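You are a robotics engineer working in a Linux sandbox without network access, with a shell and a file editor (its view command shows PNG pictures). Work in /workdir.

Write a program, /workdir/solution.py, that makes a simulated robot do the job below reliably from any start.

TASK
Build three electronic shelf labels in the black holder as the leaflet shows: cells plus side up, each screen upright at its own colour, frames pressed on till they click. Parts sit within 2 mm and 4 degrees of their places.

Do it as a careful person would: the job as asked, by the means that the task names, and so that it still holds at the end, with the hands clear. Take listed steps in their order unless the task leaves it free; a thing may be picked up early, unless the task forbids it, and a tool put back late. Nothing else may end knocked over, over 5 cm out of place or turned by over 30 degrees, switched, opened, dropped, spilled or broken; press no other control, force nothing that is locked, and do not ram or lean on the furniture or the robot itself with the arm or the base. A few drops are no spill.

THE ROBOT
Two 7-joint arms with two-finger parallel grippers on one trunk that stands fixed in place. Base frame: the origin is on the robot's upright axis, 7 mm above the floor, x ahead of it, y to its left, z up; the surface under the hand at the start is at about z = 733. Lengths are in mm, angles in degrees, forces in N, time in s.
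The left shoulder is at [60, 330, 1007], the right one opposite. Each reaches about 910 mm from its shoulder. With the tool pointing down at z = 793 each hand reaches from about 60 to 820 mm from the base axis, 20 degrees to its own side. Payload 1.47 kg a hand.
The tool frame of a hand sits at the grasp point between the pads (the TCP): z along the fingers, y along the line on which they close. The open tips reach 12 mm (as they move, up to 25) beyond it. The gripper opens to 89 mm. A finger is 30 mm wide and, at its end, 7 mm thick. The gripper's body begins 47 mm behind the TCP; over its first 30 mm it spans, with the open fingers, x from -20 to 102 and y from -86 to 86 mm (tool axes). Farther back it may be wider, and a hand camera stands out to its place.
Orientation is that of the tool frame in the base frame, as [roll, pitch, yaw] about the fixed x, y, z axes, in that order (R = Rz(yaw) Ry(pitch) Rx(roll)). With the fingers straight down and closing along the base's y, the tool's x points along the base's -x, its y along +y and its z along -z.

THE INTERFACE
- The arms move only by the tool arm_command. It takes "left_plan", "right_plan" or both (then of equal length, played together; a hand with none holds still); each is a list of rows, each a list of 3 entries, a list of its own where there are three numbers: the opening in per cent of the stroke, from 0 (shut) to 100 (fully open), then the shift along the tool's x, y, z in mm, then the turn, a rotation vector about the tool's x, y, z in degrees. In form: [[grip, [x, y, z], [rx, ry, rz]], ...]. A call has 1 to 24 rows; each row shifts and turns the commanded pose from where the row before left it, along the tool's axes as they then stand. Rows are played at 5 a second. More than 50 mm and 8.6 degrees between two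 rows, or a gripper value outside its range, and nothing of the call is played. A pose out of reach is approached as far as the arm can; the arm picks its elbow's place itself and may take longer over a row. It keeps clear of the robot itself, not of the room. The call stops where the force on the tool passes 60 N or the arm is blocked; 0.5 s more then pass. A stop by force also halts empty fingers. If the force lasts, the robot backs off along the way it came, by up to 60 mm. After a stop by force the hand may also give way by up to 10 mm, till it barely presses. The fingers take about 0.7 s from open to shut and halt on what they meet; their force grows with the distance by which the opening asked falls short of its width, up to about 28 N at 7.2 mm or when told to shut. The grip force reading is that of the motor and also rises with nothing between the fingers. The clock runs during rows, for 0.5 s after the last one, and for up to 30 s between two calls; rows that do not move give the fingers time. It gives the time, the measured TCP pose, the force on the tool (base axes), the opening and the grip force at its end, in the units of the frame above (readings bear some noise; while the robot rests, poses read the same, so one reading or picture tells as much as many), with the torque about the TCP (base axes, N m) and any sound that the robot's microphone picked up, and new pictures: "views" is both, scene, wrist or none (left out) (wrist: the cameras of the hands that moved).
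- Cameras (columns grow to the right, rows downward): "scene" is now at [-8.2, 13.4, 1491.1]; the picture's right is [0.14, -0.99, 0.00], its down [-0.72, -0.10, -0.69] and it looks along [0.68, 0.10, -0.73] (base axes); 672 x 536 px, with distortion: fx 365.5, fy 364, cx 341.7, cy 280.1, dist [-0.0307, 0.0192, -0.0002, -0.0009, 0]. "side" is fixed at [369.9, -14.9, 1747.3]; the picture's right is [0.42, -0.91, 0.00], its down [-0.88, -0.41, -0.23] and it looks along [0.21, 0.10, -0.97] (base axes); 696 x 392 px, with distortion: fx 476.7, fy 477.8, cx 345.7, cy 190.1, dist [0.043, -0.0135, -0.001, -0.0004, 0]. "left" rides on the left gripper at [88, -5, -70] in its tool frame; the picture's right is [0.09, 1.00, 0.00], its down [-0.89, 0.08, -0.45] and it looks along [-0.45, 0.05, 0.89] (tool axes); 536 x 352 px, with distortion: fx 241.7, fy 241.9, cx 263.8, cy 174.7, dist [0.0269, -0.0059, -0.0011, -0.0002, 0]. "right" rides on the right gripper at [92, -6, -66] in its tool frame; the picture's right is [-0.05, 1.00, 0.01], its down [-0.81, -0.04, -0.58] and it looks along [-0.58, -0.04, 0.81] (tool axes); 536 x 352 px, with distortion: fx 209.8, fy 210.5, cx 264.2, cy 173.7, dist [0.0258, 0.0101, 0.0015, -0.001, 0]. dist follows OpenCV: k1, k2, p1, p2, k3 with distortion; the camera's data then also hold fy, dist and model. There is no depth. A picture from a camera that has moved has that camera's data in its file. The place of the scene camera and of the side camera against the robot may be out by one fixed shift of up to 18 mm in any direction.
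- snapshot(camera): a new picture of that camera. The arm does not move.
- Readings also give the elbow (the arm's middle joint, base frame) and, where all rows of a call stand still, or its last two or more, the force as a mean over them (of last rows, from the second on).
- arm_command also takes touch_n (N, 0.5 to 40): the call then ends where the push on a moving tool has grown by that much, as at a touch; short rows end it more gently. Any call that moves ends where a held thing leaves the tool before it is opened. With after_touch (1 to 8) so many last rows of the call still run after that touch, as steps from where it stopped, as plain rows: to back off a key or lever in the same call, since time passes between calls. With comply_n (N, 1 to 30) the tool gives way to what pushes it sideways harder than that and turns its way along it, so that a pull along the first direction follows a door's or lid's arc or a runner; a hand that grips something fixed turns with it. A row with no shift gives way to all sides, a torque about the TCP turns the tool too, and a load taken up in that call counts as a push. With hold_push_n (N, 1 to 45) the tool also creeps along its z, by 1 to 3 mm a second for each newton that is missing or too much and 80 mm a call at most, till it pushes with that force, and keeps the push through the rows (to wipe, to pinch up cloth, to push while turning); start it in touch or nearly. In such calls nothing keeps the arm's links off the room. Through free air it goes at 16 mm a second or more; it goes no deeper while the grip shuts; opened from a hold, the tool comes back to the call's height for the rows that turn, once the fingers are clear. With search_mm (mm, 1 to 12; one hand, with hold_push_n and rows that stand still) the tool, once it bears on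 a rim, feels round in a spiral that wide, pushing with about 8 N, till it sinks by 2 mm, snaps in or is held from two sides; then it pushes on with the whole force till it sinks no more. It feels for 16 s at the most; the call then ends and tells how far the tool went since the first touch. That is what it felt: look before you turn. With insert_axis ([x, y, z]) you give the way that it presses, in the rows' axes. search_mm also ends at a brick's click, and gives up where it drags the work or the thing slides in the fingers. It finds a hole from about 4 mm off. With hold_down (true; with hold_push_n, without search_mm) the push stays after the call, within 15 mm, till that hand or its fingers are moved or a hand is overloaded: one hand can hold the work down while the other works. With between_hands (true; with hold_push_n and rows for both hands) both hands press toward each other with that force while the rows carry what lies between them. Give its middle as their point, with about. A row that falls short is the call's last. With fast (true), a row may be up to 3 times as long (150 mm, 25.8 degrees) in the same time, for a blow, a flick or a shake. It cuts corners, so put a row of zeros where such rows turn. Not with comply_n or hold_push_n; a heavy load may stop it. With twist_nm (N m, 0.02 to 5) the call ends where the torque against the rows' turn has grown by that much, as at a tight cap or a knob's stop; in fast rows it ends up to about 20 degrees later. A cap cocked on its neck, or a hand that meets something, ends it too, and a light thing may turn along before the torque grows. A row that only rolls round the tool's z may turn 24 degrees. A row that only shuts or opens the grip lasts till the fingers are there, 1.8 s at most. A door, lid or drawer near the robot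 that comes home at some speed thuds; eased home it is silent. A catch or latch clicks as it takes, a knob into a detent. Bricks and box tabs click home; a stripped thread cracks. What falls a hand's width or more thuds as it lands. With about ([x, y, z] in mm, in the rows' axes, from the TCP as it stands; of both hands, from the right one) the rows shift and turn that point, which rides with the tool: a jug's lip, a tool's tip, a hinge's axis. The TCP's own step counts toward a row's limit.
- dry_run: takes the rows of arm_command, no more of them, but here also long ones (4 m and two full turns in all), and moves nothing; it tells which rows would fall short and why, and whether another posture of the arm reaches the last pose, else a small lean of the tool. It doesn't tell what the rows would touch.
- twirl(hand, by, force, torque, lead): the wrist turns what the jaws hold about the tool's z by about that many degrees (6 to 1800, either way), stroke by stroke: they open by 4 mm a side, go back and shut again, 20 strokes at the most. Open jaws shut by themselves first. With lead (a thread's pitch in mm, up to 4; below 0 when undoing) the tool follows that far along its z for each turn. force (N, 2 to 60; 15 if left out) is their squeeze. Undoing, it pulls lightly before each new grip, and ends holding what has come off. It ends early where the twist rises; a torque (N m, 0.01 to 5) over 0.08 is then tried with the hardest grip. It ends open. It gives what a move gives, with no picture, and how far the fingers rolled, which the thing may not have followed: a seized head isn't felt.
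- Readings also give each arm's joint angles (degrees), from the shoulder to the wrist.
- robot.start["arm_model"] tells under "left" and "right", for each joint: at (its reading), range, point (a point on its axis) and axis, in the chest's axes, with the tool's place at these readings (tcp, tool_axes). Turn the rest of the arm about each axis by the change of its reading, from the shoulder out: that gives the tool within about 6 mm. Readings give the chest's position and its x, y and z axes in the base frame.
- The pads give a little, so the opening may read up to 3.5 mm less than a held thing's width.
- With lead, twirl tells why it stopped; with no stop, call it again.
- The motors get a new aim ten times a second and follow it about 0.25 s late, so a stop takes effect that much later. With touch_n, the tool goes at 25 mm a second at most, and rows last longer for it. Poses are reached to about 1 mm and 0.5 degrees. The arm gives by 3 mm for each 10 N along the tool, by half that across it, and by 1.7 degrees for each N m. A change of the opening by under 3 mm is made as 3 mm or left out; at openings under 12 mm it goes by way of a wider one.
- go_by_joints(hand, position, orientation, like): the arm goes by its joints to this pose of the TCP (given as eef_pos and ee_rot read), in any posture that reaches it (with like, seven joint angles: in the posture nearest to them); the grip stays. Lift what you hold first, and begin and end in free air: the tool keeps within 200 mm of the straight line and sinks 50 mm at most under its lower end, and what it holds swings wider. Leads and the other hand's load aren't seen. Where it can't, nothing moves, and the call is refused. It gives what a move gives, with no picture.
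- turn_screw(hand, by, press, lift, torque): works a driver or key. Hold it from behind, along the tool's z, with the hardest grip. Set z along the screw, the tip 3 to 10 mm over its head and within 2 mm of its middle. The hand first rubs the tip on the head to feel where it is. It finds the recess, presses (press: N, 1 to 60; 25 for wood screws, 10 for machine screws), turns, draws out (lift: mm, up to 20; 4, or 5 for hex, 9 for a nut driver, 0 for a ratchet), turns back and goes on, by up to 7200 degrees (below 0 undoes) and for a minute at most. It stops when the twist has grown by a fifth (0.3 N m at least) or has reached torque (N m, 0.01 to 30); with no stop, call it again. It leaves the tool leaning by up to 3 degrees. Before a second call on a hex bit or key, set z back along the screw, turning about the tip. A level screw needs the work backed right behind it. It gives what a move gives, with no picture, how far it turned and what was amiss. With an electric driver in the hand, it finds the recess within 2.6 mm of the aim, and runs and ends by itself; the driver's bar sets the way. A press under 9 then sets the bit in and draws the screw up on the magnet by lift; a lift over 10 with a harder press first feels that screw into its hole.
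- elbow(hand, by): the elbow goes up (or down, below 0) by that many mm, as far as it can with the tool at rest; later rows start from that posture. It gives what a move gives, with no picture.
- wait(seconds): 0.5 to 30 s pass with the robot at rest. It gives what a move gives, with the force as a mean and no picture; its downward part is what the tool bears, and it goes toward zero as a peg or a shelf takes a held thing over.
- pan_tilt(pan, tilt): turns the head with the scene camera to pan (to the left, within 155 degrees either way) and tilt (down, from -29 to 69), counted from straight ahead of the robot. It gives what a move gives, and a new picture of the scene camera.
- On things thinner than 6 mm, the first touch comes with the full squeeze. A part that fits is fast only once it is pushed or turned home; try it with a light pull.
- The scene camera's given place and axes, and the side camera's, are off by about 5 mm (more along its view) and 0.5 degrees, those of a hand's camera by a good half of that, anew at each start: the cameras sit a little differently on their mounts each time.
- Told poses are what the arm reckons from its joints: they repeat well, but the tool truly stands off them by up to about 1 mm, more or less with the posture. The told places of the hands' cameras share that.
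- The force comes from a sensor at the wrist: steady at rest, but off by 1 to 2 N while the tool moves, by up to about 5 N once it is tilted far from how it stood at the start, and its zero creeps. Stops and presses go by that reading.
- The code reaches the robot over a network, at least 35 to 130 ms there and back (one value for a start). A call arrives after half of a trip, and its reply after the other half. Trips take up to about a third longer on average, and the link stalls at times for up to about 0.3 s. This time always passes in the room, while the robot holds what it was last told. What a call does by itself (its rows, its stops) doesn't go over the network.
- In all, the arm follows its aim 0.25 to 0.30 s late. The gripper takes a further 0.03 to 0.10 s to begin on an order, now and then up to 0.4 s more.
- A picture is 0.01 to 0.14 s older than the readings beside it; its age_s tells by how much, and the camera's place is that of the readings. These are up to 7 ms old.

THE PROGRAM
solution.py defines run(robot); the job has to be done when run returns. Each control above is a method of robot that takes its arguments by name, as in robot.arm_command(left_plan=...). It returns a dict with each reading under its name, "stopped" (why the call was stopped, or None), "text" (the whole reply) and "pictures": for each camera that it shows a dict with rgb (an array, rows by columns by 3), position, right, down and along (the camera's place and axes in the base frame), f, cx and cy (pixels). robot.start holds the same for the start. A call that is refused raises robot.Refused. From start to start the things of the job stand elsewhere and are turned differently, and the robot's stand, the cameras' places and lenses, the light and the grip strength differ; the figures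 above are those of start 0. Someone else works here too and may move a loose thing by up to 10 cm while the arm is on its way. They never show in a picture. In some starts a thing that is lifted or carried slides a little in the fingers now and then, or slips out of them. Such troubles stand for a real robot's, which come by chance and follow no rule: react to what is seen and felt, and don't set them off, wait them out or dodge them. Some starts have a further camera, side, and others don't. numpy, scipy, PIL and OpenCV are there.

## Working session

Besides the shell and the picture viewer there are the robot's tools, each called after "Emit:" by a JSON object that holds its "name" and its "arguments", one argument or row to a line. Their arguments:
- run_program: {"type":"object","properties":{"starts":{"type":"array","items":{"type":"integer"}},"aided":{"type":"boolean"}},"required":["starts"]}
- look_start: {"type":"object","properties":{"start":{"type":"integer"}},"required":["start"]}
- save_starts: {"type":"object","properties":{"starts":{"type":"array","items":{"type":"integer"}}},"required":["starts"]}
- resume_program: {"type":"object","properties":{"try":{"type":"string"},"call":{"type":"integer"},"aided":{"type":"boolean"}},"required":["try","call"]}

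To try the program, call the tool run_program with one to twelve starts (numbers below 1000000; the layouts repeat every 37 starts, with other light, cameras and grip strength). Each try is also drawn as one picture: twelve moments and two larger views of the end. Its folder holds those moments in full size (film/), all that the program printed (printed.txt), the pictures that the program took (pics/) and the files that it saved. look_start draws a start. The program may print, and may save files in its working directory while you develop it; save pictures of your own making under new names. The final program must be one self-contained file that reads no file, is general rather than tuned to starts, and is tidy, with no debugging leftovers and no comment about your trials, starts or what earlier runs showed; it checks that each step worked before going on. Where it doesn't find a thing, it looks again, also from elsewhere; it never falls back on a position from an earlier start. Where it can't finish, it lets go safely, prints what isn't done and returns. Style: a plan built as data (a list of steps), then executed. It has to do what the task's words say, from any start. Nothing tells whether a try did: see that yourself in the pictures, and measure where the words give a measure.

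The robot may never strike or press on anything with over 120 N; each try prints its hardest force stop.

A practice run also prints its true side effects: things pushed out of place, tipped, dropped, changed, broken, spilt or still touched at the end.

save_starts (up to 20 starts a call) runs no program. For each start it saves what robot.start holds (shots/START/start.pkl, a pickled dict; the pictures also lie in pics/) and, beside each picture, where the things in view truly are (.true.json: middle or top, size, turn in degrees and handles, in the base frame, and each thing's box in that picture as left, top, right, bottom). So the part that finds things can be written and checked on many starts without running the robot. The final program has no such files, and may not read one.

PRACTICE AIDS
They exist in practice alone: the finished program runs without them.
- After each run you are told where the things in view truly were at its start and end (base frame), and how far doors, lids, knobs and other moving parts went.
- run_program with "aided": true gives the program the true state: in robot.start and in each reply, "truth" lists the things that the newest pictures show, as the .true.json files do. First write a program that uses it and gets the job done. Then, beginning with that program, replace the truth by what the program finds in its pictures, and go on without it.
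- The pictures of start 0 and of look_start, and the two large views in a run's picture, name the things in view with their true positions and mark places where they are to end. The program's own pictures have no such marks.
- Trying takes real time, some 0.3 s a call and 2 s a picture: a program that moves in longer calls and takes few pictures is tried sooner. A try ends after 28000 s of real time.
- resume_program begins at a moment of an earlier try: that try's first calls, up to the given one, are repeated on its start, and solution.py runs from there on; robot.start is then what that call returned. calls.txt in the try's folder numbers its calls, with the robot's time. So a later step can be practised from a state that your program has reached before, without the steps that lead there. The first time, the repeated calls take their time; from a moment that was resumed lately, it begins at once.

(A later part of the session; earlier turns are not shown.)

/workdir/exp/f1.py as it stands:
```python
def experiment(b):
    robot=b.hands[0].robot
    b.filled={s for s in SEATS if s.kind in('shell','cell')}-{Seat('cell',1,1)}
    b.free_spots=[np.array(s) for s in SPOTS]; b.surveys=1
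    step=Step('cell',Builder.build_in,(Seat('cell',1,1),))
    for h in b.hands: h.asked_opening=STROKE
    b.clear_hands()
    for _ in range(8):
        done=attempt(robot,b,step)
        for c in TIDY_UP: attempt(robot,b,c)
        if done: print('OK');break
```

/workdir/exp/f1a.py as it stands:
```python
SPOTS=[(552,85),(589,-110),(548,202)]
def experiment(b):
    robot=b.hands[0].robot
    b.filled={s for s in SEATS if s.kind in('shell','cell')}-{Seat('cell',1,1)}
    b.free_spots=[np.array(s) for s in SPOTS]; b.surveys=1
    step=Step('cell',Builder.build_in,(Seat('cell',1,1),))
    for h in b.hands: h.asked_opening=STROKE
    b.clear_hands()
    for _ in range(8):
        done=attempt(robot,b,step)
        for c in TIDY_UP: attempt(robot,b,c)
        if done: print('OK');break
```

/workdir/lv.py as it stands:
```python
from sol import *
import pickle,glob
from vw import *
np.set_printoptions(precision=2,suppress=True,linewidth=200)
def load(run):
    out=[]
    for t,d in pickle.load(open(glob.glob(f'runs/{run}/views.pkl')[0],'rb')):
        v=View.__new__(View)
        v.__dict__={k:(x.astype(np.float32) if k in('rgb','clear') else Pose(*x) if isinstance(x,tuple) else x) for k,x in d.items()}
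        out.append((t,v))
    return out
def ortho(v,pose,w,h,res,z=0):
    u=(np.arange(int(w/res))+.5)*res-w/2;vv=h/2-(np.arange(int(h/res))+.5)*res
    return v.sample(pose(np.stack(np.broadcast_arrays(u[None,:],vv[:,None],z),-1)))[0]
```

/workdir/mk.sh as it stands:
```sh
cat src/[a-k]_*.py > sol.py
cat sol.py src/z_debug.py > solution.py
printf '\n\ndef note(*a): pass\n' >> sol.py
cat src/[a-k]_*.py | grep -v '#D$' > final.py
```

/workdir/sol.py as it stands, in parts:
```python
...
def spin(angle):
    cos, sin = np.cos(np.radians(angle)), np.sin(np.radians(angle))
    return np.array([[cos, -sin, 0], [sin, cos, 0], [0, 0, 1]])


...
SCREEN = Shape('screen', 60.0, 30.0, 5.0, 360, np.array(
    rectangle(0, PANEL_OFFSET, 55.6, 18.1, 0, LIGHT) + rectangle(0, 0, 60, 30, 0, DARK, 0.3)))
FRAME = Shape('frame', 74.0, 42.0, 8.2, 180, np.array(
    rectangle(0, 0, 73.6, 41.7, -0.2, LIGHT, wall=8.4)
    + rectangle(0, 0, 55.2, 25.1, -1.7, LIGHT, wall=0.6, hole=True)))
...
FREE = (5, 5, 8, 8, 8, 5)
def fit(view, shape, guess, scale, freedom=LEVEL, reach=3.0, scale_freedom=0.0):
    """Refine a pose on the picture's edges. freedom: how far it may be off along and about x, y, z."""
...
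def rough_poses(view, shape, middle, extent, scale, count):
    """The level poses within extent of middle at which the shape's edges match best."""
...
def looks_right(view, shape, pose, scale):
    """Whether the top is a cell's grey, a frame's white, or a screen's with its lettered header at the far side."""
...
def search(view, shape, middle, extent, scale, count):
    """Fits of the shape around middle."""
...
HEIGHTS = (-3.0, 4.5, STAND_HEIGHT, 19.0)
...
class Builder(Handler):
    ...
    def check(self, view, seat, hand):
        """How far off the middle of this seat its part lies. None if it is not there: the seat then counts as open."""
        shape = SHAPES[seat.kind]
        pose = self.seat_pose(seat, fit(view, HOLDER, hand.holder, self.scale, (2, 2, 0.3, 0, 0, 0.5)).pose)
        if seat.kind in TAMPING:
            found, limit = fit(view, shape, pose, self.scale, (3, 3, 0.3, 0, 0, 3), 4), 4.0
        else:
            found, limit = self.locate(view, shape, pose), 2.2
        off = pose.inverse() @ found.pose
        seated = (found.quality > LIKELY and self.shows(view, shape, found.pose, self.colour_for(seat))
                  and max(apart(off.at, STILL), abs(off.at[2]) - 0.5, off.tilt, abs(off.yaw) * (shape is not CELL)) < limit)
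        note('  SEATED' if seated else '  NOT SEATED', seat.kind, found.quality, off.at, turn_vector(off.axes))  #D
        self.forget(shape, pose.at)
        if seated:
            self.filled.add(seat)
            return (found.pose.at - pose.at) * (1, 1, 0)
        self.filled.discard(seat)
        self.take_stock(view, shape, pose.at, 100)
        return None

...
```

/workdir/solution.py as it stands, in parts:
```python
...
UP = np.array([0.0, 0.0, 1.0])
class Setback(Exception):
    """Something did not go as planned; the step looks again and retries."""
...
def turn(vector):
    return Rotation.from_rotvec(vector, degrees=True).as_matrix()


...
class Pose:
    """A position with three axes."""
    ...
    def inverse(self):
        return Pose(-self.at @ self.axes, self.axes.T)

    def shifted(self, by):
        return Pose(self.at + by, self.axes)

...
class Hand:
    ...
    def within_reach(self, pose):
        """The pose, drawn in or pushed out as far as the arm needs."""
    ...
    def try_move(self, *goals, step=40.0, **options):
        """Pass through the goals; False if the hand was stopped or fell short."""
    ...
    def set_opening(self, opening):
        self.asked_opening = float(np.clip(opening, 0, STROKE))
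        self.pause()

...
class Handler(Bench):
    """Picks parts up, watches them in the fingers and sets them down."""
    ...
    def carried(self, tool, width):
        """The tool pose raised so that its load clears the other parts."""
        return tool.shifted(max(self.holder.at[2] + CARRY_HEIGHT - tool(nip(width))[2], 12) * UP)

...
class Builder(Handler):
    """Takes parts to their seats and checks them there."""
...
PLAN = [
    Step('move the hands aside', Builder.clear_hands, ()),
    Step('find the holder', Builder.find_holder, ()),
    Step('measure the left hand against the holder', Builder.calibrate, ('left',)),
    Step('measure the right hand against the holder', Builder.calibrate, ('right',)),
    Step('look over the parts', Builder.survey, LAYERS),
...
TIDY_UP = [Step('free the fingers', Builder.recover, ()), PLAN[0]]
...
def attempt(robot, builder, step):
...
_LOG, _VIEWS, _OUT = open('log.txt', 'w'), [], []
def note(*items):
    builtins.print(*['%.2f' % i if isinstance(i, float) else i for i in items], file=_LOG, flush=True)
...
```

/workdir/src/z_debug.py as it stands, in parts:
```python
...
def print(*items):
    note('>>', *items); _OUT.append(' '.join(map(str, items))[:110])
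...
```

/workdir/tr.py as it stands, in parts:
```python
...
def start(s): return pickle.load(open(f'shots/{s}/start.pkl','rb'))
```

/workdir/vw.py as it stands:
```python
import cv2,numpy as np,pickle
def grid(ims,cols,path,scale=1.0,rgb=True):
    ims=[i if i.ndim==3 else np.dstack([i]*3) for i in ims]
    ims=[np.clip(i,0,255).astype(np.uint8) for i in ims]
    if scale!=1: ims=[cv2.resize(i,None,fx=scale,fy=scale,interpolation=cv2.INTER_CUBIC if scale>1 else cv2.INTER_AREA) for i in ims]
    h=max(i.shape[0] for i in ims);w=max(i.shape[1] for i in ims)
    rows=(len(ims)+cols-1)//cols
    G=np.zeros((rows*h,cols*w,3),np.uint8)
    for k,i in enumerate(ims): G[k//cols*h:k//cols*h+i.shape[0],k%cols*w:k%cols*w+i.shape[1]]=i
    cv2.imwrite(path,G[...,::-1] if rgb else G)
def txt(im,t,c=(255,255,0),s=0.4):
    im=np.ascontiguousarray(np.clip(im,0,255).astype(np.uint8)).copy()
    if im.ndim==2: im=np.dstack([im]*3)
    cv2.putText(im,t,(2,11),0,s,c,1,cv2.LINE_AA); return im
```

View /workdir/v/a.png

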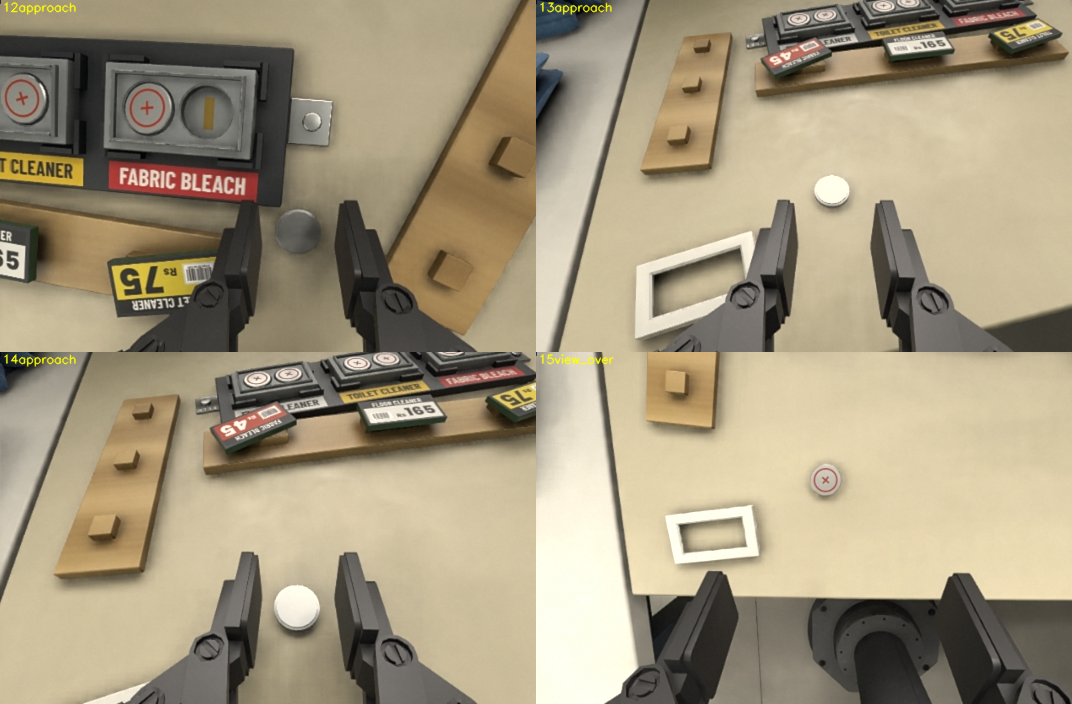

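```bash
cd /workdir; (echo "SPOTS=[(453,5),(476,101),(479,201)]"; cat exp/f1.py) > exp/f1a.py; python mkexp.py 038_start54 exp/f1a.py
```

```text
(no output)
```

Emit:
{"name": "resume_program", "arguments": {
  "try": "038_start54",
  "call": 369
}}

```text
start 54: the program ran to its end; ended at 621 s after 79 calls; force stops 0; side effects: none; picture: runs/040_start54/film.png
truly, at the start (base frame, mm): label back shell middle [480.0, 200.0, 756.0], turned -83.0 degrees; coin cell middle [610.0, 184.0, 767.0], turned 86.0 degrees; coin cell middle [637.0, -298.0, 767.0], turned 109.0 degrees; white price screen middle [596.0, -156.0, 768.0], turned 74.0 degrees; label back shell middle [477.0, 101.0, 756.0], turned -83.0 degrees; coin cell middle [662.0, 174.0, 767.0], turned 59.0 degrees; coin cell middle [694.0, -296.0, 767.0], turned 100.0 degrees; yellow price screen middle [564.0, 49.0, 768.0], turned 99.0 degrees; label back shell middle [453.0, 3.0, 756.0], turned -91.0 degrees; coin cell middle [718.0, 166.0, 767.0], turned 85.0 degrees; coin cell middle [750.0, -296.0, 767.0], turned 72.0 degrees; red price screen middle [576.0, -51.0, 768.0], turned 79.0 degrees; label front frame middle [448.0, -91.0, 754.0], turned -164.0 degrees; label front frame middle [418.0, -199.0, 754.0], turned -93.0 degrees; label front frame middle [497.0, -284.0, 754.0], turned -5.0 degrees; thumb nut middle [498.0, -349.0, 757.0], turned -140.0 degrees
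truly, at the end (base frame, mm): label back shell middle [682.0, -141.0, 764.0], turned -96.0 degrees; coin cell middle [694.0, -31.0, 764.0], turned 57.0 degrees; coin cell middle [684.0, -126.0, 764.0], turned 137.0 degrees; white price screen middle [596.0, -156.0, 768.0], turned 74.0 degrees; label back shell middle [692.0, -45.0, 764.0], turned -96.0 degrees; coin cell middle [704.0, 65.0, 764.0], turned 34.0 degrees; coin cell middle [681.0, -155.0, 764.0], turned -170.0 degrees; yellow price screen middle [564.0, 49.0, 768.0], turned 99.0 degrees; label back shell middle [702.0, 50.0, 764.0], turned -96.0 degrees; coin cell middle [701.0, 36.0, 764.0], turned 60.0 degrees; coin cell middle [691.0, -60.0, 764.0], turned 94.0 degrees; red price screen middle [576.0, -51.0, 768.0], turned 79.0 degrees; label front frame middle [448.0, -91.0, 754.0], turned -164.0 degrees; label front frame middle [418.0, -199.0, 754.0], turned -93.0 degrees; label front frame middle [497.0, -284.0, 754.0], turned -5.0 degrees; green header board middle [406.0, -428.0, 789.0], turned -105.0 degrees
cell: the fingers met something beside the part
cell: the fingers met something beside the part
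OK
```

```bash
cd /workdir; cat > exp/inject.py <<'E'

# ---- practice: let each part go once on its way
_rng=None;_cur={};_pick=Handler.pick
KINDS=('shell','cell','screen','frame')
def _dropping_pick(self,part,leg):
    ok=_pick(self,part,leg)
    if ok and _cur.pop('armed',False) and leg.shape.name in KINDS:
        h=leg.hand;u=0 if _rng.random()<.5 else _rng.random()
        a,b=h.aim,self.carried(leg.end@leg.grip,leg.width)
        here=a@self.held.grip.inverse();there=b@self.held.grip.inverse()
        base=here if u<.5 else there
        at=here.at+u*(there.at-here.at)+np.append(_rng.normal(0,4,2),0)
        tip=_rng.uniform(-15,15)
        h.try_move(h.within_reach(Pose(at+3*UP,base.axes@turn((tip,0,0)))@self.held.grip),step=25)
        h.set_opening(leg.width+5);h.try_move(h.aim.shifted(15*UP));h.set_opening(0)
        note('  INJECT',leg.shape.name,'u',float(u),at.round())
        raise Setback('injected')
    return ok
Handler.pick=_dropping_pick
def _run(robot):
    global _rng
    _rng=np.random.default_rng(int(abs(robot.start['left_eef_pos'][0])*10+robot.start['pictures']['left']['rgb'].sum())%99991)
    builder=Builder(robot);dead=set();res=[]
    for step in PLAN:
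        seat=step.arguments[0] if step.arguments and isinstance(step.arguments[0],Seat) else None
        if seat and seat.bay in dead and seat.kind!='cell': continue
        _cur['armed']=step.name.startswith('fit')
        for n in range(8):
            note(step.name,max(hand.reading['time_s'] for hand in builder.hands))
            done=attempt(robot,builder,step)
            for chore in TIDY_UP: attempt(robot,builder,chore)
            if done or sum('no such' in o and step.name in o for o in _OUT[-3:])==3: break
        if seat: res.append(seat.kind[:2]+(str(n) if done else 'X'))
        if not done:
            if not seat: return
            dead.add(seat.bay)
    _OUT[:]=[' '.join(res)]
E
sh mk.sh; cat exp/inject.py >> solution.py
```

```text
(no output)
```

Emit:
{"name": "run_program", "arguments": {
  "starts": [22,24,25,26,27]
}}

```text
start 22: the program ran to its end; ended at 1633 s after 1049 calls; force stops 0; side effects: none; picture: runs/041_start22/film.png
truly, at the start (base frame, mm): label back shell middle [364.0, -155.0, 741.0], turned 96.0 degrees; coin cell middle [671.0, 232.0, 753.0], turned 84.0 degrees; coin cell middle [497.0, -239.0, 753.0], turned 87.0 degrees; white price screen middle [541.0, 215.0, 753.0], turned -78.0 degrees; label back shell middle [448.0, 191.0, 741.0], turned -90.0 degrees; coin cell middle [727.0, 214.0, 753.0], turned 38.0 degrees; coin cell middle [554.0, -235.0, 753.0], turned -99.0 degrees; yellow price screen middle [504.0, 17.0, 753.0], turned 81.0 degrees; label back shell middle [470.0, -92.0, 741.0], turned 76.0 degrees; coin cell middle [784.0, 191.0, 753.0], turned 74.0 degrees; coin cell middle [615.0, -232.0, 753.0], turned -107.0 degrees; red price screen middle [523.0, 119.0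, 753.0], turned -85.0 degrees; label front frame middle [380.0, -64.0, 739.0], turned 9.0 degrees; label front frame middle [487.0, 291.0, 739.0], turned 68.0 degrees; label front frame middle [415.0, 58.0, 739.0], turned 57.0 degrees; sign post middle [501.0, -326.0, 814.0], turned -92.0 degrees
truly, at the end (base frame, mm): label back shell middle [626.0, -84.0, 750.0], turned 76.0 degrees; coin cell middle [673.0, 189.0, 740.0], turned 16.0 degrees; coin cell middle [678.0, 127.0, 750.0], turned 121.0 degrees; white price screen middle [674.0, 113.0, 756.0], turned -104.0 degrees; label back shell middle [674.0, 112.0, 750.0], turned -104.0 degrees; coin cell middle [629.0, -69.0, 750.0], turned 22.0 degrees; coin cell middle [655.0, 28.0, 750.0], turned -70.0 degrees; yellow price screen middle [650.0, 13.0, 756.0], turned -104.0 degrees; label back shell middle [651.0, 13.0, 750.0], turned 76.0 degrees; coin cell middle [671.0, 98.0, 750.0], turned 53.0 degrees; coin cell middle [647.0, -2.0, 750.0], turned -94.0 degrees; red price screen middle [523.0, 119.0, 753.0], turned -86.0 degrees; label front frame middle [380.0, -64.0, 739.0], turned 9.0 degrees; label front frame middle [674.0, 112.0, 758.0], turned 76.0 degrees; label front frame middle [651.0, 13.0, 758.0], turned 76.0 degrees; sign post middle [501.0, -326.0, 814.0], turned -92.0 degrees
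sh1 sh1 sh1 ce1 ce1 ce1 ce2 ce2 ceX sc1 sc1 fr1 fr1 fr0 fr0

start 24: the program ran to its end; ended at 1638 s after 1119 calls; force stops 0; side effects: none; picture: runs/041_start24/film.png
truly, at the start (base frame, mm): label back shell middle [518.0, 258.0, 748.0], turned -70.0 degrees; coin cell middle [608.0, 269.0, 759.0], turned 88.0 degrees; coin cell middle [593.0, -198.0, 759.0], turned 89.0 degrees; white price screen middle [575.0, -53.0, 760.0], turned -73.0 degrees; label back shell middle [469.0, 33.0, 748.0], turned 54.0 degrees; coin cell middle [671.0, 271.0, 759.0], turned -70.0 degrees; coin cell middle [648.0, -199.0, 759.0], turned -101.0 degrees; yellow price screen middle [574.0, 51.0, 760.0], turned -73.0 degrees; label back shell middle [512.0, -210.0, 748.0], turned 66.0 degrees; coin cell middle [725.0, 273.0, 759.0], turned -59.0 degrees; coin cell middle [704.0, -200.0, 759.0], turned -68.0 degrees; red price screen middle [571.0, 145.0, 760.0], turned 72.0 degrees; label front frame middle [455.0, -103.0, 747.0], turned -14.0 degrees; label front frame middle [418.0, -229.0, 747.0], turned -122.0 degrees; label front frame middle [478.0, 154.0, 747.0], turned -122.0 degrees; thumb nut middle [563.0, -276.0, 749.0], turned -104.0 degrees
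truly, at the end (base frame, mm): label back shell middle [681.0, -42.0, 757.0], turned -91.0 degrees; coin cell middle [684.0, 68.0, 757.0], turned -10.0 degrees; coin cell middle [683.0, 40.0, 757.0], turned 66.0 degrees; white price screen middle [686.0, 151.0, 762.0], turned -91.0 degrees; label back shell middle [686.0, 150.0, 757.0], turned 89.0 degrees; coin cell middle [687.0, 165.0, 757.0], turned -97.0 degrees; coin cell middle [681.0, -28.0, 757.0], turned -72.0 degrees; yellow price screen middle [684.0, 54.0, 762.0], turned -91.0 degrees; label back shell middle [683.0, 54.0, 757.0], turned 89.0 degrees; coin cell middle [686.0, 135.0, 757.0], turned -81.0 degrees; coin cell middle [681.0, -57.0, 757.0], turned 28.0 degrees; red price screen middle [681.0, -42.0, 762.0], turned -91.0 degrees; label front frame middle [681.0, -42.0, 764.0], turned -91.0 degrees; label front frame middle [683.0, 54.0, 764.0], turned -91.0 degrees; label front frame middle [686.0, 150.0, 764.0], turned -91.0 degrees; green header board middle [467.0, -367.0, 785.0], turned -97.0 degrees
sh1 sh3 sh1 ce1 ce2 ce1 ce1 ce1 ce4 sc1 sc1 sc1 fr1 fr1 fr1 fr0 fr0 fr0

start 25: the program ran to its end; ended at 1177 s after 721 calls; force stops 0; side effects: none; picture: runs/041_start25/film.png
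truly, at the start (base frame, mm): label back shell middle [456.0, 186.0, 739.0], turned -97.0 degrees; coin cell middle [576.0, 190.0, 749.0], turned 83.0 degrees; coin cell middle [690.0, -288.0, 749.0], turned -108.0 degrees; white price screen middle [593.0, -37.0, 749.0], turned -63.0 degrees; label back shell middle [453.0, 72.0, 739.0], turned -84.0 degrees; coin cell middle [638.0, 185.0, 749.0], turned 88.0 degrees; coin cell middle [747.0, -292.0, 749.0], turned 99.0 degrees; yellow price screen middle [620.0, -133.0, 749.0], turned -88.0 degrees; label back shell middle [508.0, -311.0, 739.0], turned 77.0 degrees; coin cell middle [701.0, 185.0, 749.0], turned -88.0 degrees; coin cell middle [808.0, -292.0, 749.0], turned -55.0 degrees; red price screen middle [574.0, 75.0, 749.0], turned 88.0 degrees; label front frame middle [527.0, -135.0, 737.0], turned -59.0 degrees; label front frame middle [521.0, -36.0, 737.0], turned 95.0 degrees; label front frame middle [612.0, -260.0, 737.0], turned 96.0 degrees; cell board middle [638.0, 187.0, 739.0], turned -94.0 degrees
truly, at the end (base frame, mm): label back shell middle [716.0, -117.0, 747.0], turned -84.0 degrees; coin cell middle [662.0, 63.0, 743.0], turned 133.0 degrees; coin cell middle [689.0, -240.0, 735.0], turned -104.0 degrees; white price screen middle [593.0, -37.0, 749.0], turned -63.0 degrees; label back shell middle [697.0, 77.0, 747.0], turned -84.0 degrees; coin cell middle [632.0, 147.0, 735.0], turned 105.0 degrees; coin cell middle [705.0, -5.0, 747.0], turned 125.0 degrees; yellow price screen middle [620.0, -133.0, 749.0], turned -88.0 degrees; label back shell middle [706.0, -20.0, 747.0], turned 96.0 degrees; coin cell middle [710.0, 145.0, 737.0], turned -74.0 degrees; coin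 cell middle [699.0, 62.0, 747.0], turned -29.0 degrees; red price screen middle [574.0, 75.0, 749.0], turned 88.0 degrees; label front frame middle [527.0, -135.0, 737.0], turned -59.0 degrees; label front frame middle [521.0, -36.0, 737.0], turned 95.0 degrees; label front frame middle [612.0, -260.0, 737.0], turned 96.0 degrees; green header board middle [524.0, -510.0, 770.0], turned -82.0 degrees
sh1 sh1 sh1 ceX ce1 ce1 ceX ceX ceX

start 26: the program ran to its end; ended at 1727 s after 1165 calls; force stops 0; side effects: none; picture: runs/041_start26/film.png
truly, at the start (base frame, mm): label back shell middle [417.0, 124.0, 755.0], turned -113.0 degrees; coin cell middle [541.0, 113.0, 765.0], turned 72.0 degrees; coin cell middle [513.0, -359.0, 765.0], turned 107.0 degrees; white price screen middle [562.0, 25.0, 767.0], turned 42.0 degrees; label back shell middle [471.0, 48.0, 755.0], turned -109.0 degrees; coin cell middle [592.0, 112.0, 765.0], turned 87.0 degrees; coin cell middle [560.0, -343.0, 765.0], turned 125.0 degrees; yellow price screen middle [513.0, -152.0, 767.0], turned 87.0 degrees; label back shell middle [408.0, -350.0, 755.0], turned 112.0 degrees; coin cell middle [648.0, 116.0, 765.0], turned 95.0 degrees; coin cell middle [607.0, -316.0, 765.0], turned -53.0 degrees; red price screen middle [538.0, -68.0, 767.0], turned -114.0 degrees; label front frame middle [395.0, -171.0, 753.0], turned 68.0 degrees; label front frame middle [380.0, -48.0, 753.0], turned -97.0 degrees; label front frame middle [400.0, -260.0, 753.0], turned -151.0 degrees; sign post middle [557.0, -441.0, 835.0], turned -71.0 degrees
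truly, at the end (base frame, mm): label back shell middle [641.0, -17.0, 762.0], turned -99.0 degrees; coin cell middle [614.0, -189.0, 763.0], turned -107.0 degrees; coin cell middle [493.0, -334.0, 755.0], turned -79.0 degrees; white price screen middle [559.0, 25.0, 767.0], turned 42.0 degrees; label back shell middle [611.0, -203.0, 762.0], turned -99.0 degrees; coin cell middle [628.0, -96.0, 763.0], turned 56.0 degrees; yellow price screen middle [626.0, -109.0, 768.0], turned -99.0 degrees; label back shell middle [626.0, -110.0, 762.0], turned -99.0 degrees; coin cell middle [646.0, 0.0, 772.0], turned 176.0 degrees; coin cell middle [639.0, -31.0, 763.0], turned -34.0 degrees; red price screen middle [563.0, -74.0, 756.0], turned -107.0 degrees; label front frame middle [626.0, -110.0, 770.0], turned 81.0 degrees; label front frame middle [381.0, -48.0, 753.0], turned -97.0 degrees; label front frame middle [570.0, -132.0, 760.0], turned -115.0 degrees; sign post middle [557.0, -441.0, 835.0], turned -71.0 degrees; green header board middle [316.0, -539.0, 787.0], turned -91.0 degrees
sh1 sh1 sh2 ceX ce1 ce1 ce1 ce5 ceX sc1 fr3 fr0

start 27: the program ran to its end; ended at 1719 s after 1088 calls; force stops 0; side effects: none; picture: runs/041_start27/film.png
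truly, at the start (base frame, mm): label back shell middle [427.0, -265.0, 739.0], turned 74.0 degrees; coin cell middle [657.0, 160.0, 750.0], turned 58.0 degrees; coin cell middle [501.0, -259.0, 750.0], turned 83.0 degrees; white price screen middle [540.0, 14.0, 750.0], turned -126.0 degrees; label back shell middle [459.0, 60.0, 739.0], turned -121.0 degrees; coin cell middle [708.0, 134.0, 750.0], turned -107.0 degrees; coin cell middle [550.0, -281.0, 750.0], turned 73.0 degrees; yellow price screen middle [503.0, -74.0, 750.0], turned -102.0 degrees; label back shell middle [418.0, -49.0, 739.0], turned -117.0 degrees; coin cell middle [753.0, 99.0, 750.0], turned 69.0 degrees; coin cell middle [602.0, -298.0, 750.0], turned -92.0 degrees; red price screen middle [581.0, 95.0, 750.0], turned -94.0 degrees; label front frame middle [474.0, -174.0, 737.0], turned 161.0 degrees; label front frame middle [381.0, -192.0, 737.0], turned -114.0 degrees; label front frame middle [483.0, 207.0, 737.0], turned -113.0 degrees; sign post middle [527.0, -376.0, 817.0], turned -120.0 degrees
truly, at the end (base frame, mm): 
sh1 sh1 shX ce1 ce1 ce1 ce2 ceX ceX sc1 scX fr1 fr0
```

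```bash
cd /workdir; cat > inj.py <<'E'
"inj.py RUN [n]: compact story of injected drops that needed > n attempts"
import sys,re
L=open(f'runs/{sys.argv[1]}/log.txt').read().split('\n');N=int(sys.argv[2]) if len(sys.argv)>2 else 2;W=int(sys.argv[3]) if len(sys.argv)>3 else 700
S=[];v=''
for l in L:
    l=re.sub(' +',' ',l).strip().replace('[ ','[').replace('.0,',',').replace("'', ",'').replace(', ',',')
    if l.startswith('[view'): v=l.split()[1][:-1]
    if l.startswith('INJECT'): S.append([l[7:]])
    elif not S: continue
    elif l.startswith('>>') and 'injected' not in l: S[-1].append('>>'+l.split(': ',1)[1].replace('the ','')[:22])
    elif l.startswith('LOST'): S[-1].append('v%s LOST'%v+re.sub(r'\[.*?\]','',l[7:],1))
    elif ' seen ' in l and '[]' not in l: S[-1].append('v%s '%v+l)
    elif l.startswith('leg') and 'lean 68' not in l: m=re.search(r'lean (\d+).*twist (\S+)\.\d+ \[(\S+) (\S+)',l);S[-1].append('%s%s@%d,%d'%(l[4],m[1],float(m[3]),float(m[4])))
    elif l.startswith('confirm'): t=l.split();S[-1].append('v%s c%s h%.0f t%.0f'%(v,t[1],float(t[-2]),float(t[-1])))
    elif l.startswith('grip'): t=l.split();S[-1].append('grip%s d%s'%(t[1],t[-1]))
    elif l.startswith(('SEATED','NOT SEATED','DRAW','TAMP')): S[-1].append('v%s '%v*('NOT' in l)+(l[:3] if 'TAMP' not in l else 'T'+l[l.index('['):]))
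    elif 'Error' in l: S[-1].append(l)
for s in S:
    if sum(x.startswith('>>') for x in s)>=N: print(' '.join(s)[:W]);print()
E
for r in 22 24 25; do echo == $r; python inj.py 041_start$r; done
```

```text
== 22
cell u 0.00 [722. 172. 777.] v90 LOST  [(742,164,740,0.84)] l20@741,163 v91 c0.96 h-3 t0 >>fingers met something  l25@741,164 v93 c0.96 h-3 t0 grip-0.17 d5.05 SEA T[4.05 0.05] l20@673,189 v98 c0.83 h-2 t0 >>no such part is to be  v103 disc seen [(673,189,0.95)] l20@672,188 v104 c0.82 h-2 t0 >>no such part is to be  v109 disc seen [(673,189,0.97)] l20@673,189 v110 c0.83 h-2 t0 >>no such part is to be  l20@540,215 v111 c0.98 h12 t0 grip0.25 d4.77

== 24
shell u 0.31 [565. 228. 786.] v21 LOST  [(470,33,753,0.91),(514,-210,753,0.9),(570,231,756,0.81)] l20@470,33 v22 c0.79 h-1 t0 grip-0.11 d5.72 SEA l20@569,230 v27 c0.86 h-0 t0 grip-4.41 d-0.55 >>fingers did not catch  l25@569,230 v29 c0.84 h-0 t0 grip-4.11 d-0.40 >>fingers did not catch  l20@572,227 v31 c0.84 h0 t0 grip-0.07 d5.84

cell u 0.65 [699. -94. 787.] v81 LOST  [(650,-198,764,0.96)] r20@649,-197 v82 c0.96 h11 t0 grip-0.03 d6.44 SEA T[1.47 0.07] v91 disc seen [(693,-157,0.81)] l30@693,-157 v92 c0.91 h-4 t0 >>fingers met something  r30@692,-156 v94 c0.96 h-4 t0 >>fingers met something  l35@692,-156 v96 c0.85 h-4 t0 >>fingers met something  r30@692,-156 v98 c0.87 h-4 t0 >>fingers met something  r30@692,-156 v100 c0.97 h-5 t0 grip-0.33 d3.56 v102 c0.94 h-2 t0 grip-0.33 d5.25 r30@585,224 v105 c0.92 h-4 t0 grip-0.33 d4.30 SEA T[0.97 -0.93] l20@576,-51 v110 c0.36 h6 t23 l20@569,-48 v111 c0.90 h-4 t0 grip-0.02 d4.82

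== 25
cell u 0.38 [698. 156. 774.] v46 LOST  [(638,186,753,0.96),(698,150,737,0.96),(688,-288,752,0.92),(576,191,752,0.89),(746,-291,752,0.86),(806,-292,752,0.86)] l20@697,149 v47 c0.96 h2 t0 grip-25.02 d3.39 >>fingers did not catch  l25@697,149 v49 c0.18 h1 t0 l20@709,144 v50 c0.95 h-1 t0 >>fingers met something  l25@708,144 v52 c0.95 h-0 t0 >>fingers met something  l25@707,144 v54 c0.95 h-0 t0 >>fingers met something  l25@708,144 v56 c0.95 h-0 t0 >>fingers met something  l25@708,145 v58 c0.93 h-2 t0 >>fingers met something  l25@708,144 v60 c0.92 h-2 t0 >>fingers met something  l20@638,185 v62 c0.98 h11 t0 grip-0.22 d7.15

cell u 0.20 [688. -238. 774.] v80 LOST  [(708,144,738,0.92),(632,148,745,0.79),(688,-240,736,0.73)] r20@632,147 v81 c0.95 h-2 t19 >>fingers met something  r25@631,149 v83 c0.90 h-6 t0 l25@708,144 v85 c0.94 h-2 t0 >>fingers met something  l25@710,145 v87 c0.93 h-2 t0 >>fingers met something  l25@710,145 v89 c0.93 h-3 t0 >>fingers met something  l25@710,144 v91 c0.94 h-3 t0 >>fingers met something  l25@710,145 v93 c0.94 h-3 t0 >>fingers met something  l25@710,144 v95 c0.94 h-3 t0 >>fingers met something  l30@710,145 v97 c0.92 h-4 t0 >>fingers met something  r35@710,145 v99 c0.92 h-6 t0 >>fingers met something  l30@709,143 v101 c0.93 h-3 t0 >>fingers met something  r35@710,145 v103 c0.92 h-7 t0
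/workdir/inj.py:11: DeprecationWarning: 'count' is passed as positional argument
  elif l.startswith('LOST'): S[-1].append('v%s LOST'%v+re.sub(r'\[.*?\]','',l[7:],1))
/workdir/inj.py:11: DeprecationWarning: 'count' is passed as positional argument
  elif l.startswith('LOST'): S[-1].append('v%s LOST'%v+re.sub(r'\[.*?\]','',l[7:],1))
/workdir/inj.py:11: DeprecationWarning: 'count' is passed as positional argument
  elif l.startswith('LOST'): S[-1].append('v%s LOST'%v+re.sub(r'\[.*?\]','',l[7:],1))
```

```bash
cd /workdir; sed -i "s/l\[7:\],1))/l[7:],count=1))/" inj.py; for r in 26 27; do echo == $r; python inj.py 041_start$r 2 560; done; cat > crop.py <<'E'
"crop.py PREFIX start:view:x:y ... : rectified crops"
from lv import *
import sys,re
ims=[];C={}
for a in sys.argv[2:]:
    s,i,x,y=map(int,a.split(':'));run=f'{sys.argv[1]}_start{s}'
    if run not in C: C[run]=load(run)
    v=C[run][i][1];z=v.ctx['holder'][0][2]
    ims.append(txt(ortho(v,Pose((x,y,z),spin(-90)),130,110,0.5),a))
grid(ims,4,'v/a.png')
E
```

```text
== 26
cell u 0.95 [645. 0. 791.] v55 LOST  [(590,116,761,0.96),(541,113,768,0.94),(606,-316,769,0.83),(560,-343,769,0.79),(512,-359,769,0.77)] r20@512,-358 v56 c0.97 h10 t0 grip-0.12 d6.31 >>stopped in row 3 (righ r20@589,116 v59 c0.18 h-3 t0 r20@540,112 v60 c0.97 h11 t0 grip-0.12 d7.28 >>stopped in row 4 (righ r20@540,112 v63 c0.98 h11 t0 grip-0.12 d6.43 >>stopped in row 3 (righ r20@540,112 v66 c0.98 h10 t0 grip-0.52 d7.08 >>stopped in row 4 (righ r20@606,-316 v69 c0.97 h10 t0 grip-0.12 d6.40 >>stopped in row 3 (righ r20@606,-316 v72 c0.97 h10 t0 grip-0.12 d6

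cell u 0.00 [509. -358. 791.] v96 LOST  [(561,-343,762,0.94)] r20@560,-342 v97 c0.97 h10 t0 grip-0.12 d7.02 SEA T[2.57 0.27] v106 disc seen [(582,-24,0.98),(493,-335,0.87)] l20@581,-24 v107 c0.99 h-3 t0 >>fingers met something  r25@581,-24 v109 c0.99 h-2 t0 >>fingers met something  l25@581,-24 v111 c0.99 h-3 t0 >>fingers met something  l25@581,-24 v113 c0.99 h-3 t0 >>fingers met something  l25@581,-24 v115 c0.99 h-3 t0 >>fingers met something  l25@581,-24 v117 c0.99 h-3 t0 grip-1.12 d3.84 v119 c0.92 h-4 t0 grip-0.12 d3.93 r20@475,42 v122 c0.93 h-4 t0 gri

frame u 0.90 [606. -124. 790.] v161 LOST  [(395,-171,756,0.95),(379,-49,755,0.87),(589,-123,751,0.75)] r20@588,-123 v162 c0.55 h-0 t0 l20@394,-171 v163 c0.98 h-0 t0 grip0.06 d5.42 SEA >>part does not go down  SEA T[-0.07 -0.27] l20@379,-48 v168 c0.98 h0 t0 grip0.06 d4.86 SEA >>part does not go down  SEA T[-0.07 0.03] l20@394,-170 v173 c0.98 h0 t0 grip0.06 d4.96 SEA SEA SEA

== 27
shell u 0.45 [530. -40. 774.] v37 LOST  [] >>no such part is to be  >>no such part is to be  >>no such part is to be  l20@708,133 v53 c0.97 h11 t0 grip-0.62 d6.13

cell u 0.89 [656. -50. 777.] v81 LOST  [] v86 cell seen [(659,-72,0.82)] v86 disc seen [(787,38,0.95)] l20@658,-71 v87 c0.18 h-0 t0 l30@786,38 v88 c0.99 h-4 t0 grip-0.62 d4.16 v90 c0.99 h-5 t0 grip-0.62 d3.11 l20@424,-62 v93 c0.94 h-4 t0 grip-0.12 d4.32 SEA T[2.34 0.34] >>no such part is to be  >>no such part is to be  >>no such part is to be  >>no such part is to be  l20@539,14 v118 c0.99 h11 t0 grip-0.24 d4.26

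screen u 0.34 [570. -76. 773.] v129 LOST  [(558,-69,751,'yellow',0.99),(580,96,751,'red',0.98)] l20@557,-69 v130 c0.99 h9 t0 grip-0.24 d4.86 SEA SEA SEA DRA T[4.64 4.34] SEA DRA T[4.36 4.36] l20@655,-69 v136 c0.81 h18 t8 grip0.06 d6.00 SEA SEA SEA T[4.64 4.54] SEA T[4.36 4.46] l20@655,-69 v142 c0.85 h19 t10 grip0.06 d5.75 SEA SEA >>part does not go down  SEA DRA T[5.15 5.25] l20@659,-55 v147 c0.95 h13 t0 grip-24.92 d-0.25 >>fingers did not catch  SEA DRA T[5.15 4.95] r25@659,-55 v150 c0.97 h13 t0 grip-24.92 d0.97 >>fingers did not catch  SEA DRA T[5.05 5
```

```bash
cd /workdir; python crop.py 041 22:98:673:189 24:27:570:231 24:92:693:-157 25:47:698:150 25:50:709:144 25:81:632:147 26:55:645:0 26:107:581:-24 26:162:580:-126 27:37:530:-40 27:81:657:-60 27:147:659:-55
```

```text
(no output)
```

View /workdir/v/a.png

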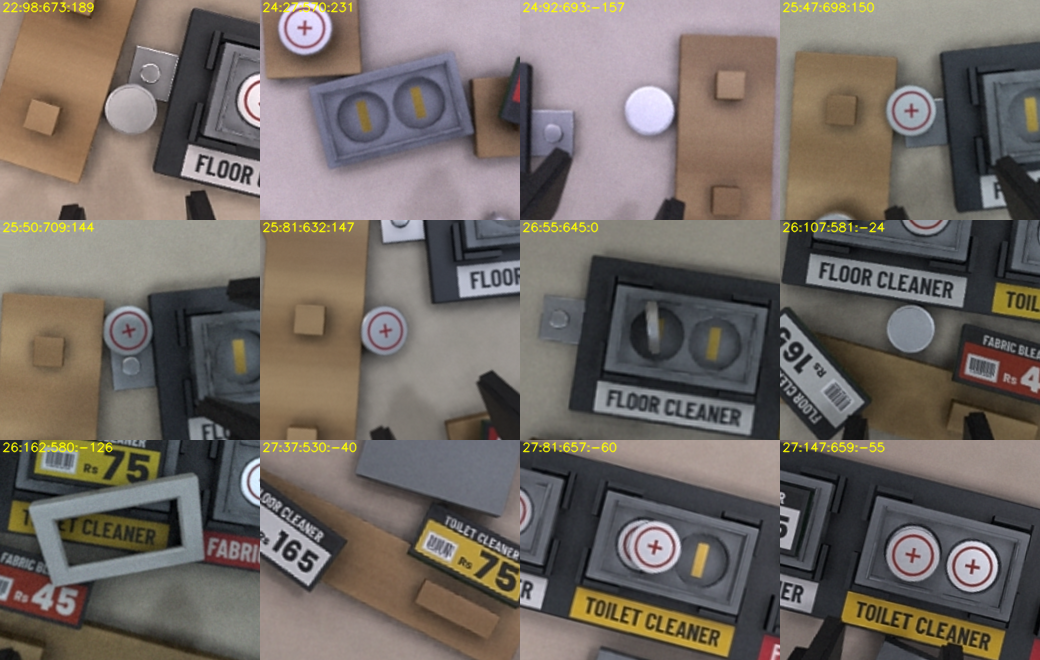

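```bash
cd /workdir; cat > t43.py <<'E'
from lv import *
import re,time
def cal(run):
    m=re.search(r'^cal (\w+) \d+ touch \S+ \[(.*?)\] \[(.*?)\] (\S+) (\S+)',open(f'runs/{run}/log.txt').read(),re.M);return float(m[3].split()[2]),float(m[5])/100
for run,idx,shape,xy in(('041_start26',(161,162),FRAME,(580,-126)),('041_start24',(110,),SCREEN,(572,-50))):
    V=load(run);z,k=cal(run)
    for i in idx:
        v=V[i][1]
        for h in HEIGHTS:
            for pose in rough_poses(v,shape,np.array([*xy,z+h]),60,k,2):
                a=fit(v,shape,pose,k,(5,5,1,0,0,5));b=fit(v,shape,a.pose,k,FREE,4);c=fit(v,shape,b.pose,k,FREE,4)
                print(i,h,*['%.2f %s t%d %d|'%(f.quality,(f.pose.at-(0,0,z)).round(),f.pose.tilt,looks_right(v,shape,f.pose,k)) for f in(a,b,c)])
E
python t43.py
```

```text
161 -3.0 0.75 [ 589. -123.   -5.] t0 1| 0.76 [ 589. -124.   -2.] t8 1| 0.70 [ 588. -125.   -4.] t10 1|
161 -3.0 0.55 [ 585. -103.   -5.] t0 1| 0.57 [ 585. -103.   -3.] t15 1| 0.59 [ 585. -102.   -6.] t9 1|
161 4.5 0.37 [ 588. -119.    3.] t0 1| 0.91 [ 589. -121.   15.] t22 1| 0.93 [ 588. -121.   16.] t23 1|
161 4.5 0.34 [ 586. -105.    5.] t0 1| 0.60 [ 585. -105.   -6.] t1 1| 0.57 [ 585. -103.   -7.] t4 1|
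161 12.0 0.64 [ 591. -121.   11.] t0 1| 0.91 [ 589. -121.   15.] t22 1| 0.93 [ 588. -121.   16.] t23 1|
161 12.0 0.47 [ 588. -108.   12.] t0 1| 0.58 [ 585. -106.   -6.] t1 1| 0.61 [ 585. -105.   -6.] t2 1|
161 19.0 0.48 [ 591. -120.   18.] t0 1| 0.88 [ 589. -121.   14.] t22 1| 0.93 [ 588. -121.   16.] t23 1|
161 19.0 0.36 [ 589. -107.   18.] t0 0| 0.59 [ 586. -106.   -1.] t16 1| 0.60 [ 585. -105.   -6.] t9 1|
162 -3.0 0.59 [ 589. -125.   -0.] t0 1| 0.77 [ 589. -122.   15.] t22 1| 0.89 [ 588. -122.   15.] t22 1|
162 -3.0 0.16 [ 587. -103.   -3.] t0 0| 0.53 [ 586. -104.    1.] t12 0| 0.51 [ 586. -104.   -0.] t7 0|
162 4.5 0.53 [ 591. -121.   10.] t0 1| 0.77 [ 588. -122.   15.] t22 1| 0.89 [ 588. -122.   15.] t22 1|
162 4.5 0.39 [ 586. -104.    3.] t0 0| 0.42 [ 588. -108.    4.] t18 0| 0.43 [ 588. -107.    5.] t19 0|
162 12.0 0.57 [ 591. -122.   11.] t0 1| 0.77 [ 588. -122.   15.] t22 1| 0.89 [ 588. -122.   15.] t22 1|
162 12.0 0.44 [ 588. -107.   11.] t0 0| 0.45 [ 588. -107.    6.] t21 0| 0.46 [ 587. -107.    6.] t7 1|
162 19.0 0.57 [ 591. -122.   12.] t0 1| 0.77 [ 588. -122.   15.] t22 1| 0.89 [ 588. -122.   15.] t22 1|
162 19.0 0.18 [ 614. -170.   21.] t0 0| 0.30 [ 615. -168.   30.] t9 0| 0.31 [ 615. -168.   30.] t10 0|
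110 -3.0 0.87 [562. -50.  -3.] t0 0| 0.87 [562. -50.  -3.] t1 0| 0.87 [562. -50.  -3.] t1 0|
110 -3.0 0.16 [568. -16.  -3.] t0 0| 0.16 [567. -16.  -5.] t1 0| 0.12 [567. -13.  -9.] t4 0|
110 4.5 0.69 [570. -48.   4.] t0 1| 0.99 [570. -48.  -3.] t1 1| 0.99 [570. -48.  -3.] t1 1|
110 4.5 0.47 [573. -65.   4.] t0 0| 0.53 [573. -65.  -2.] t5 0| 0.54 [573. -65.   0.] t6 0|
110 12.0 0.62 [571. -47.  10.] t0 0| 0.99 [570. -48.  -3.] t1 1| 0.99 [570. -48.  -3.] t1 1|
110 12.0 0.46 [574. -65.  10.] t0 0| 0.54 [574. -65.   8.] t13 0| 0.54 [574. -65.   8.] t14 0|
110 19.0 0.48 [575. -52.  19.] t0 0| 0.81 [571. -50.   4.] t11 1| 0.99 [570. -48.  -3.] t1 1|
110 19.0 0.34 [572. -35.  19.] t0 0| 0.33 [568. -36.  12.] t6 0| 0.60 [569. -37.   7.] t13 0|
```

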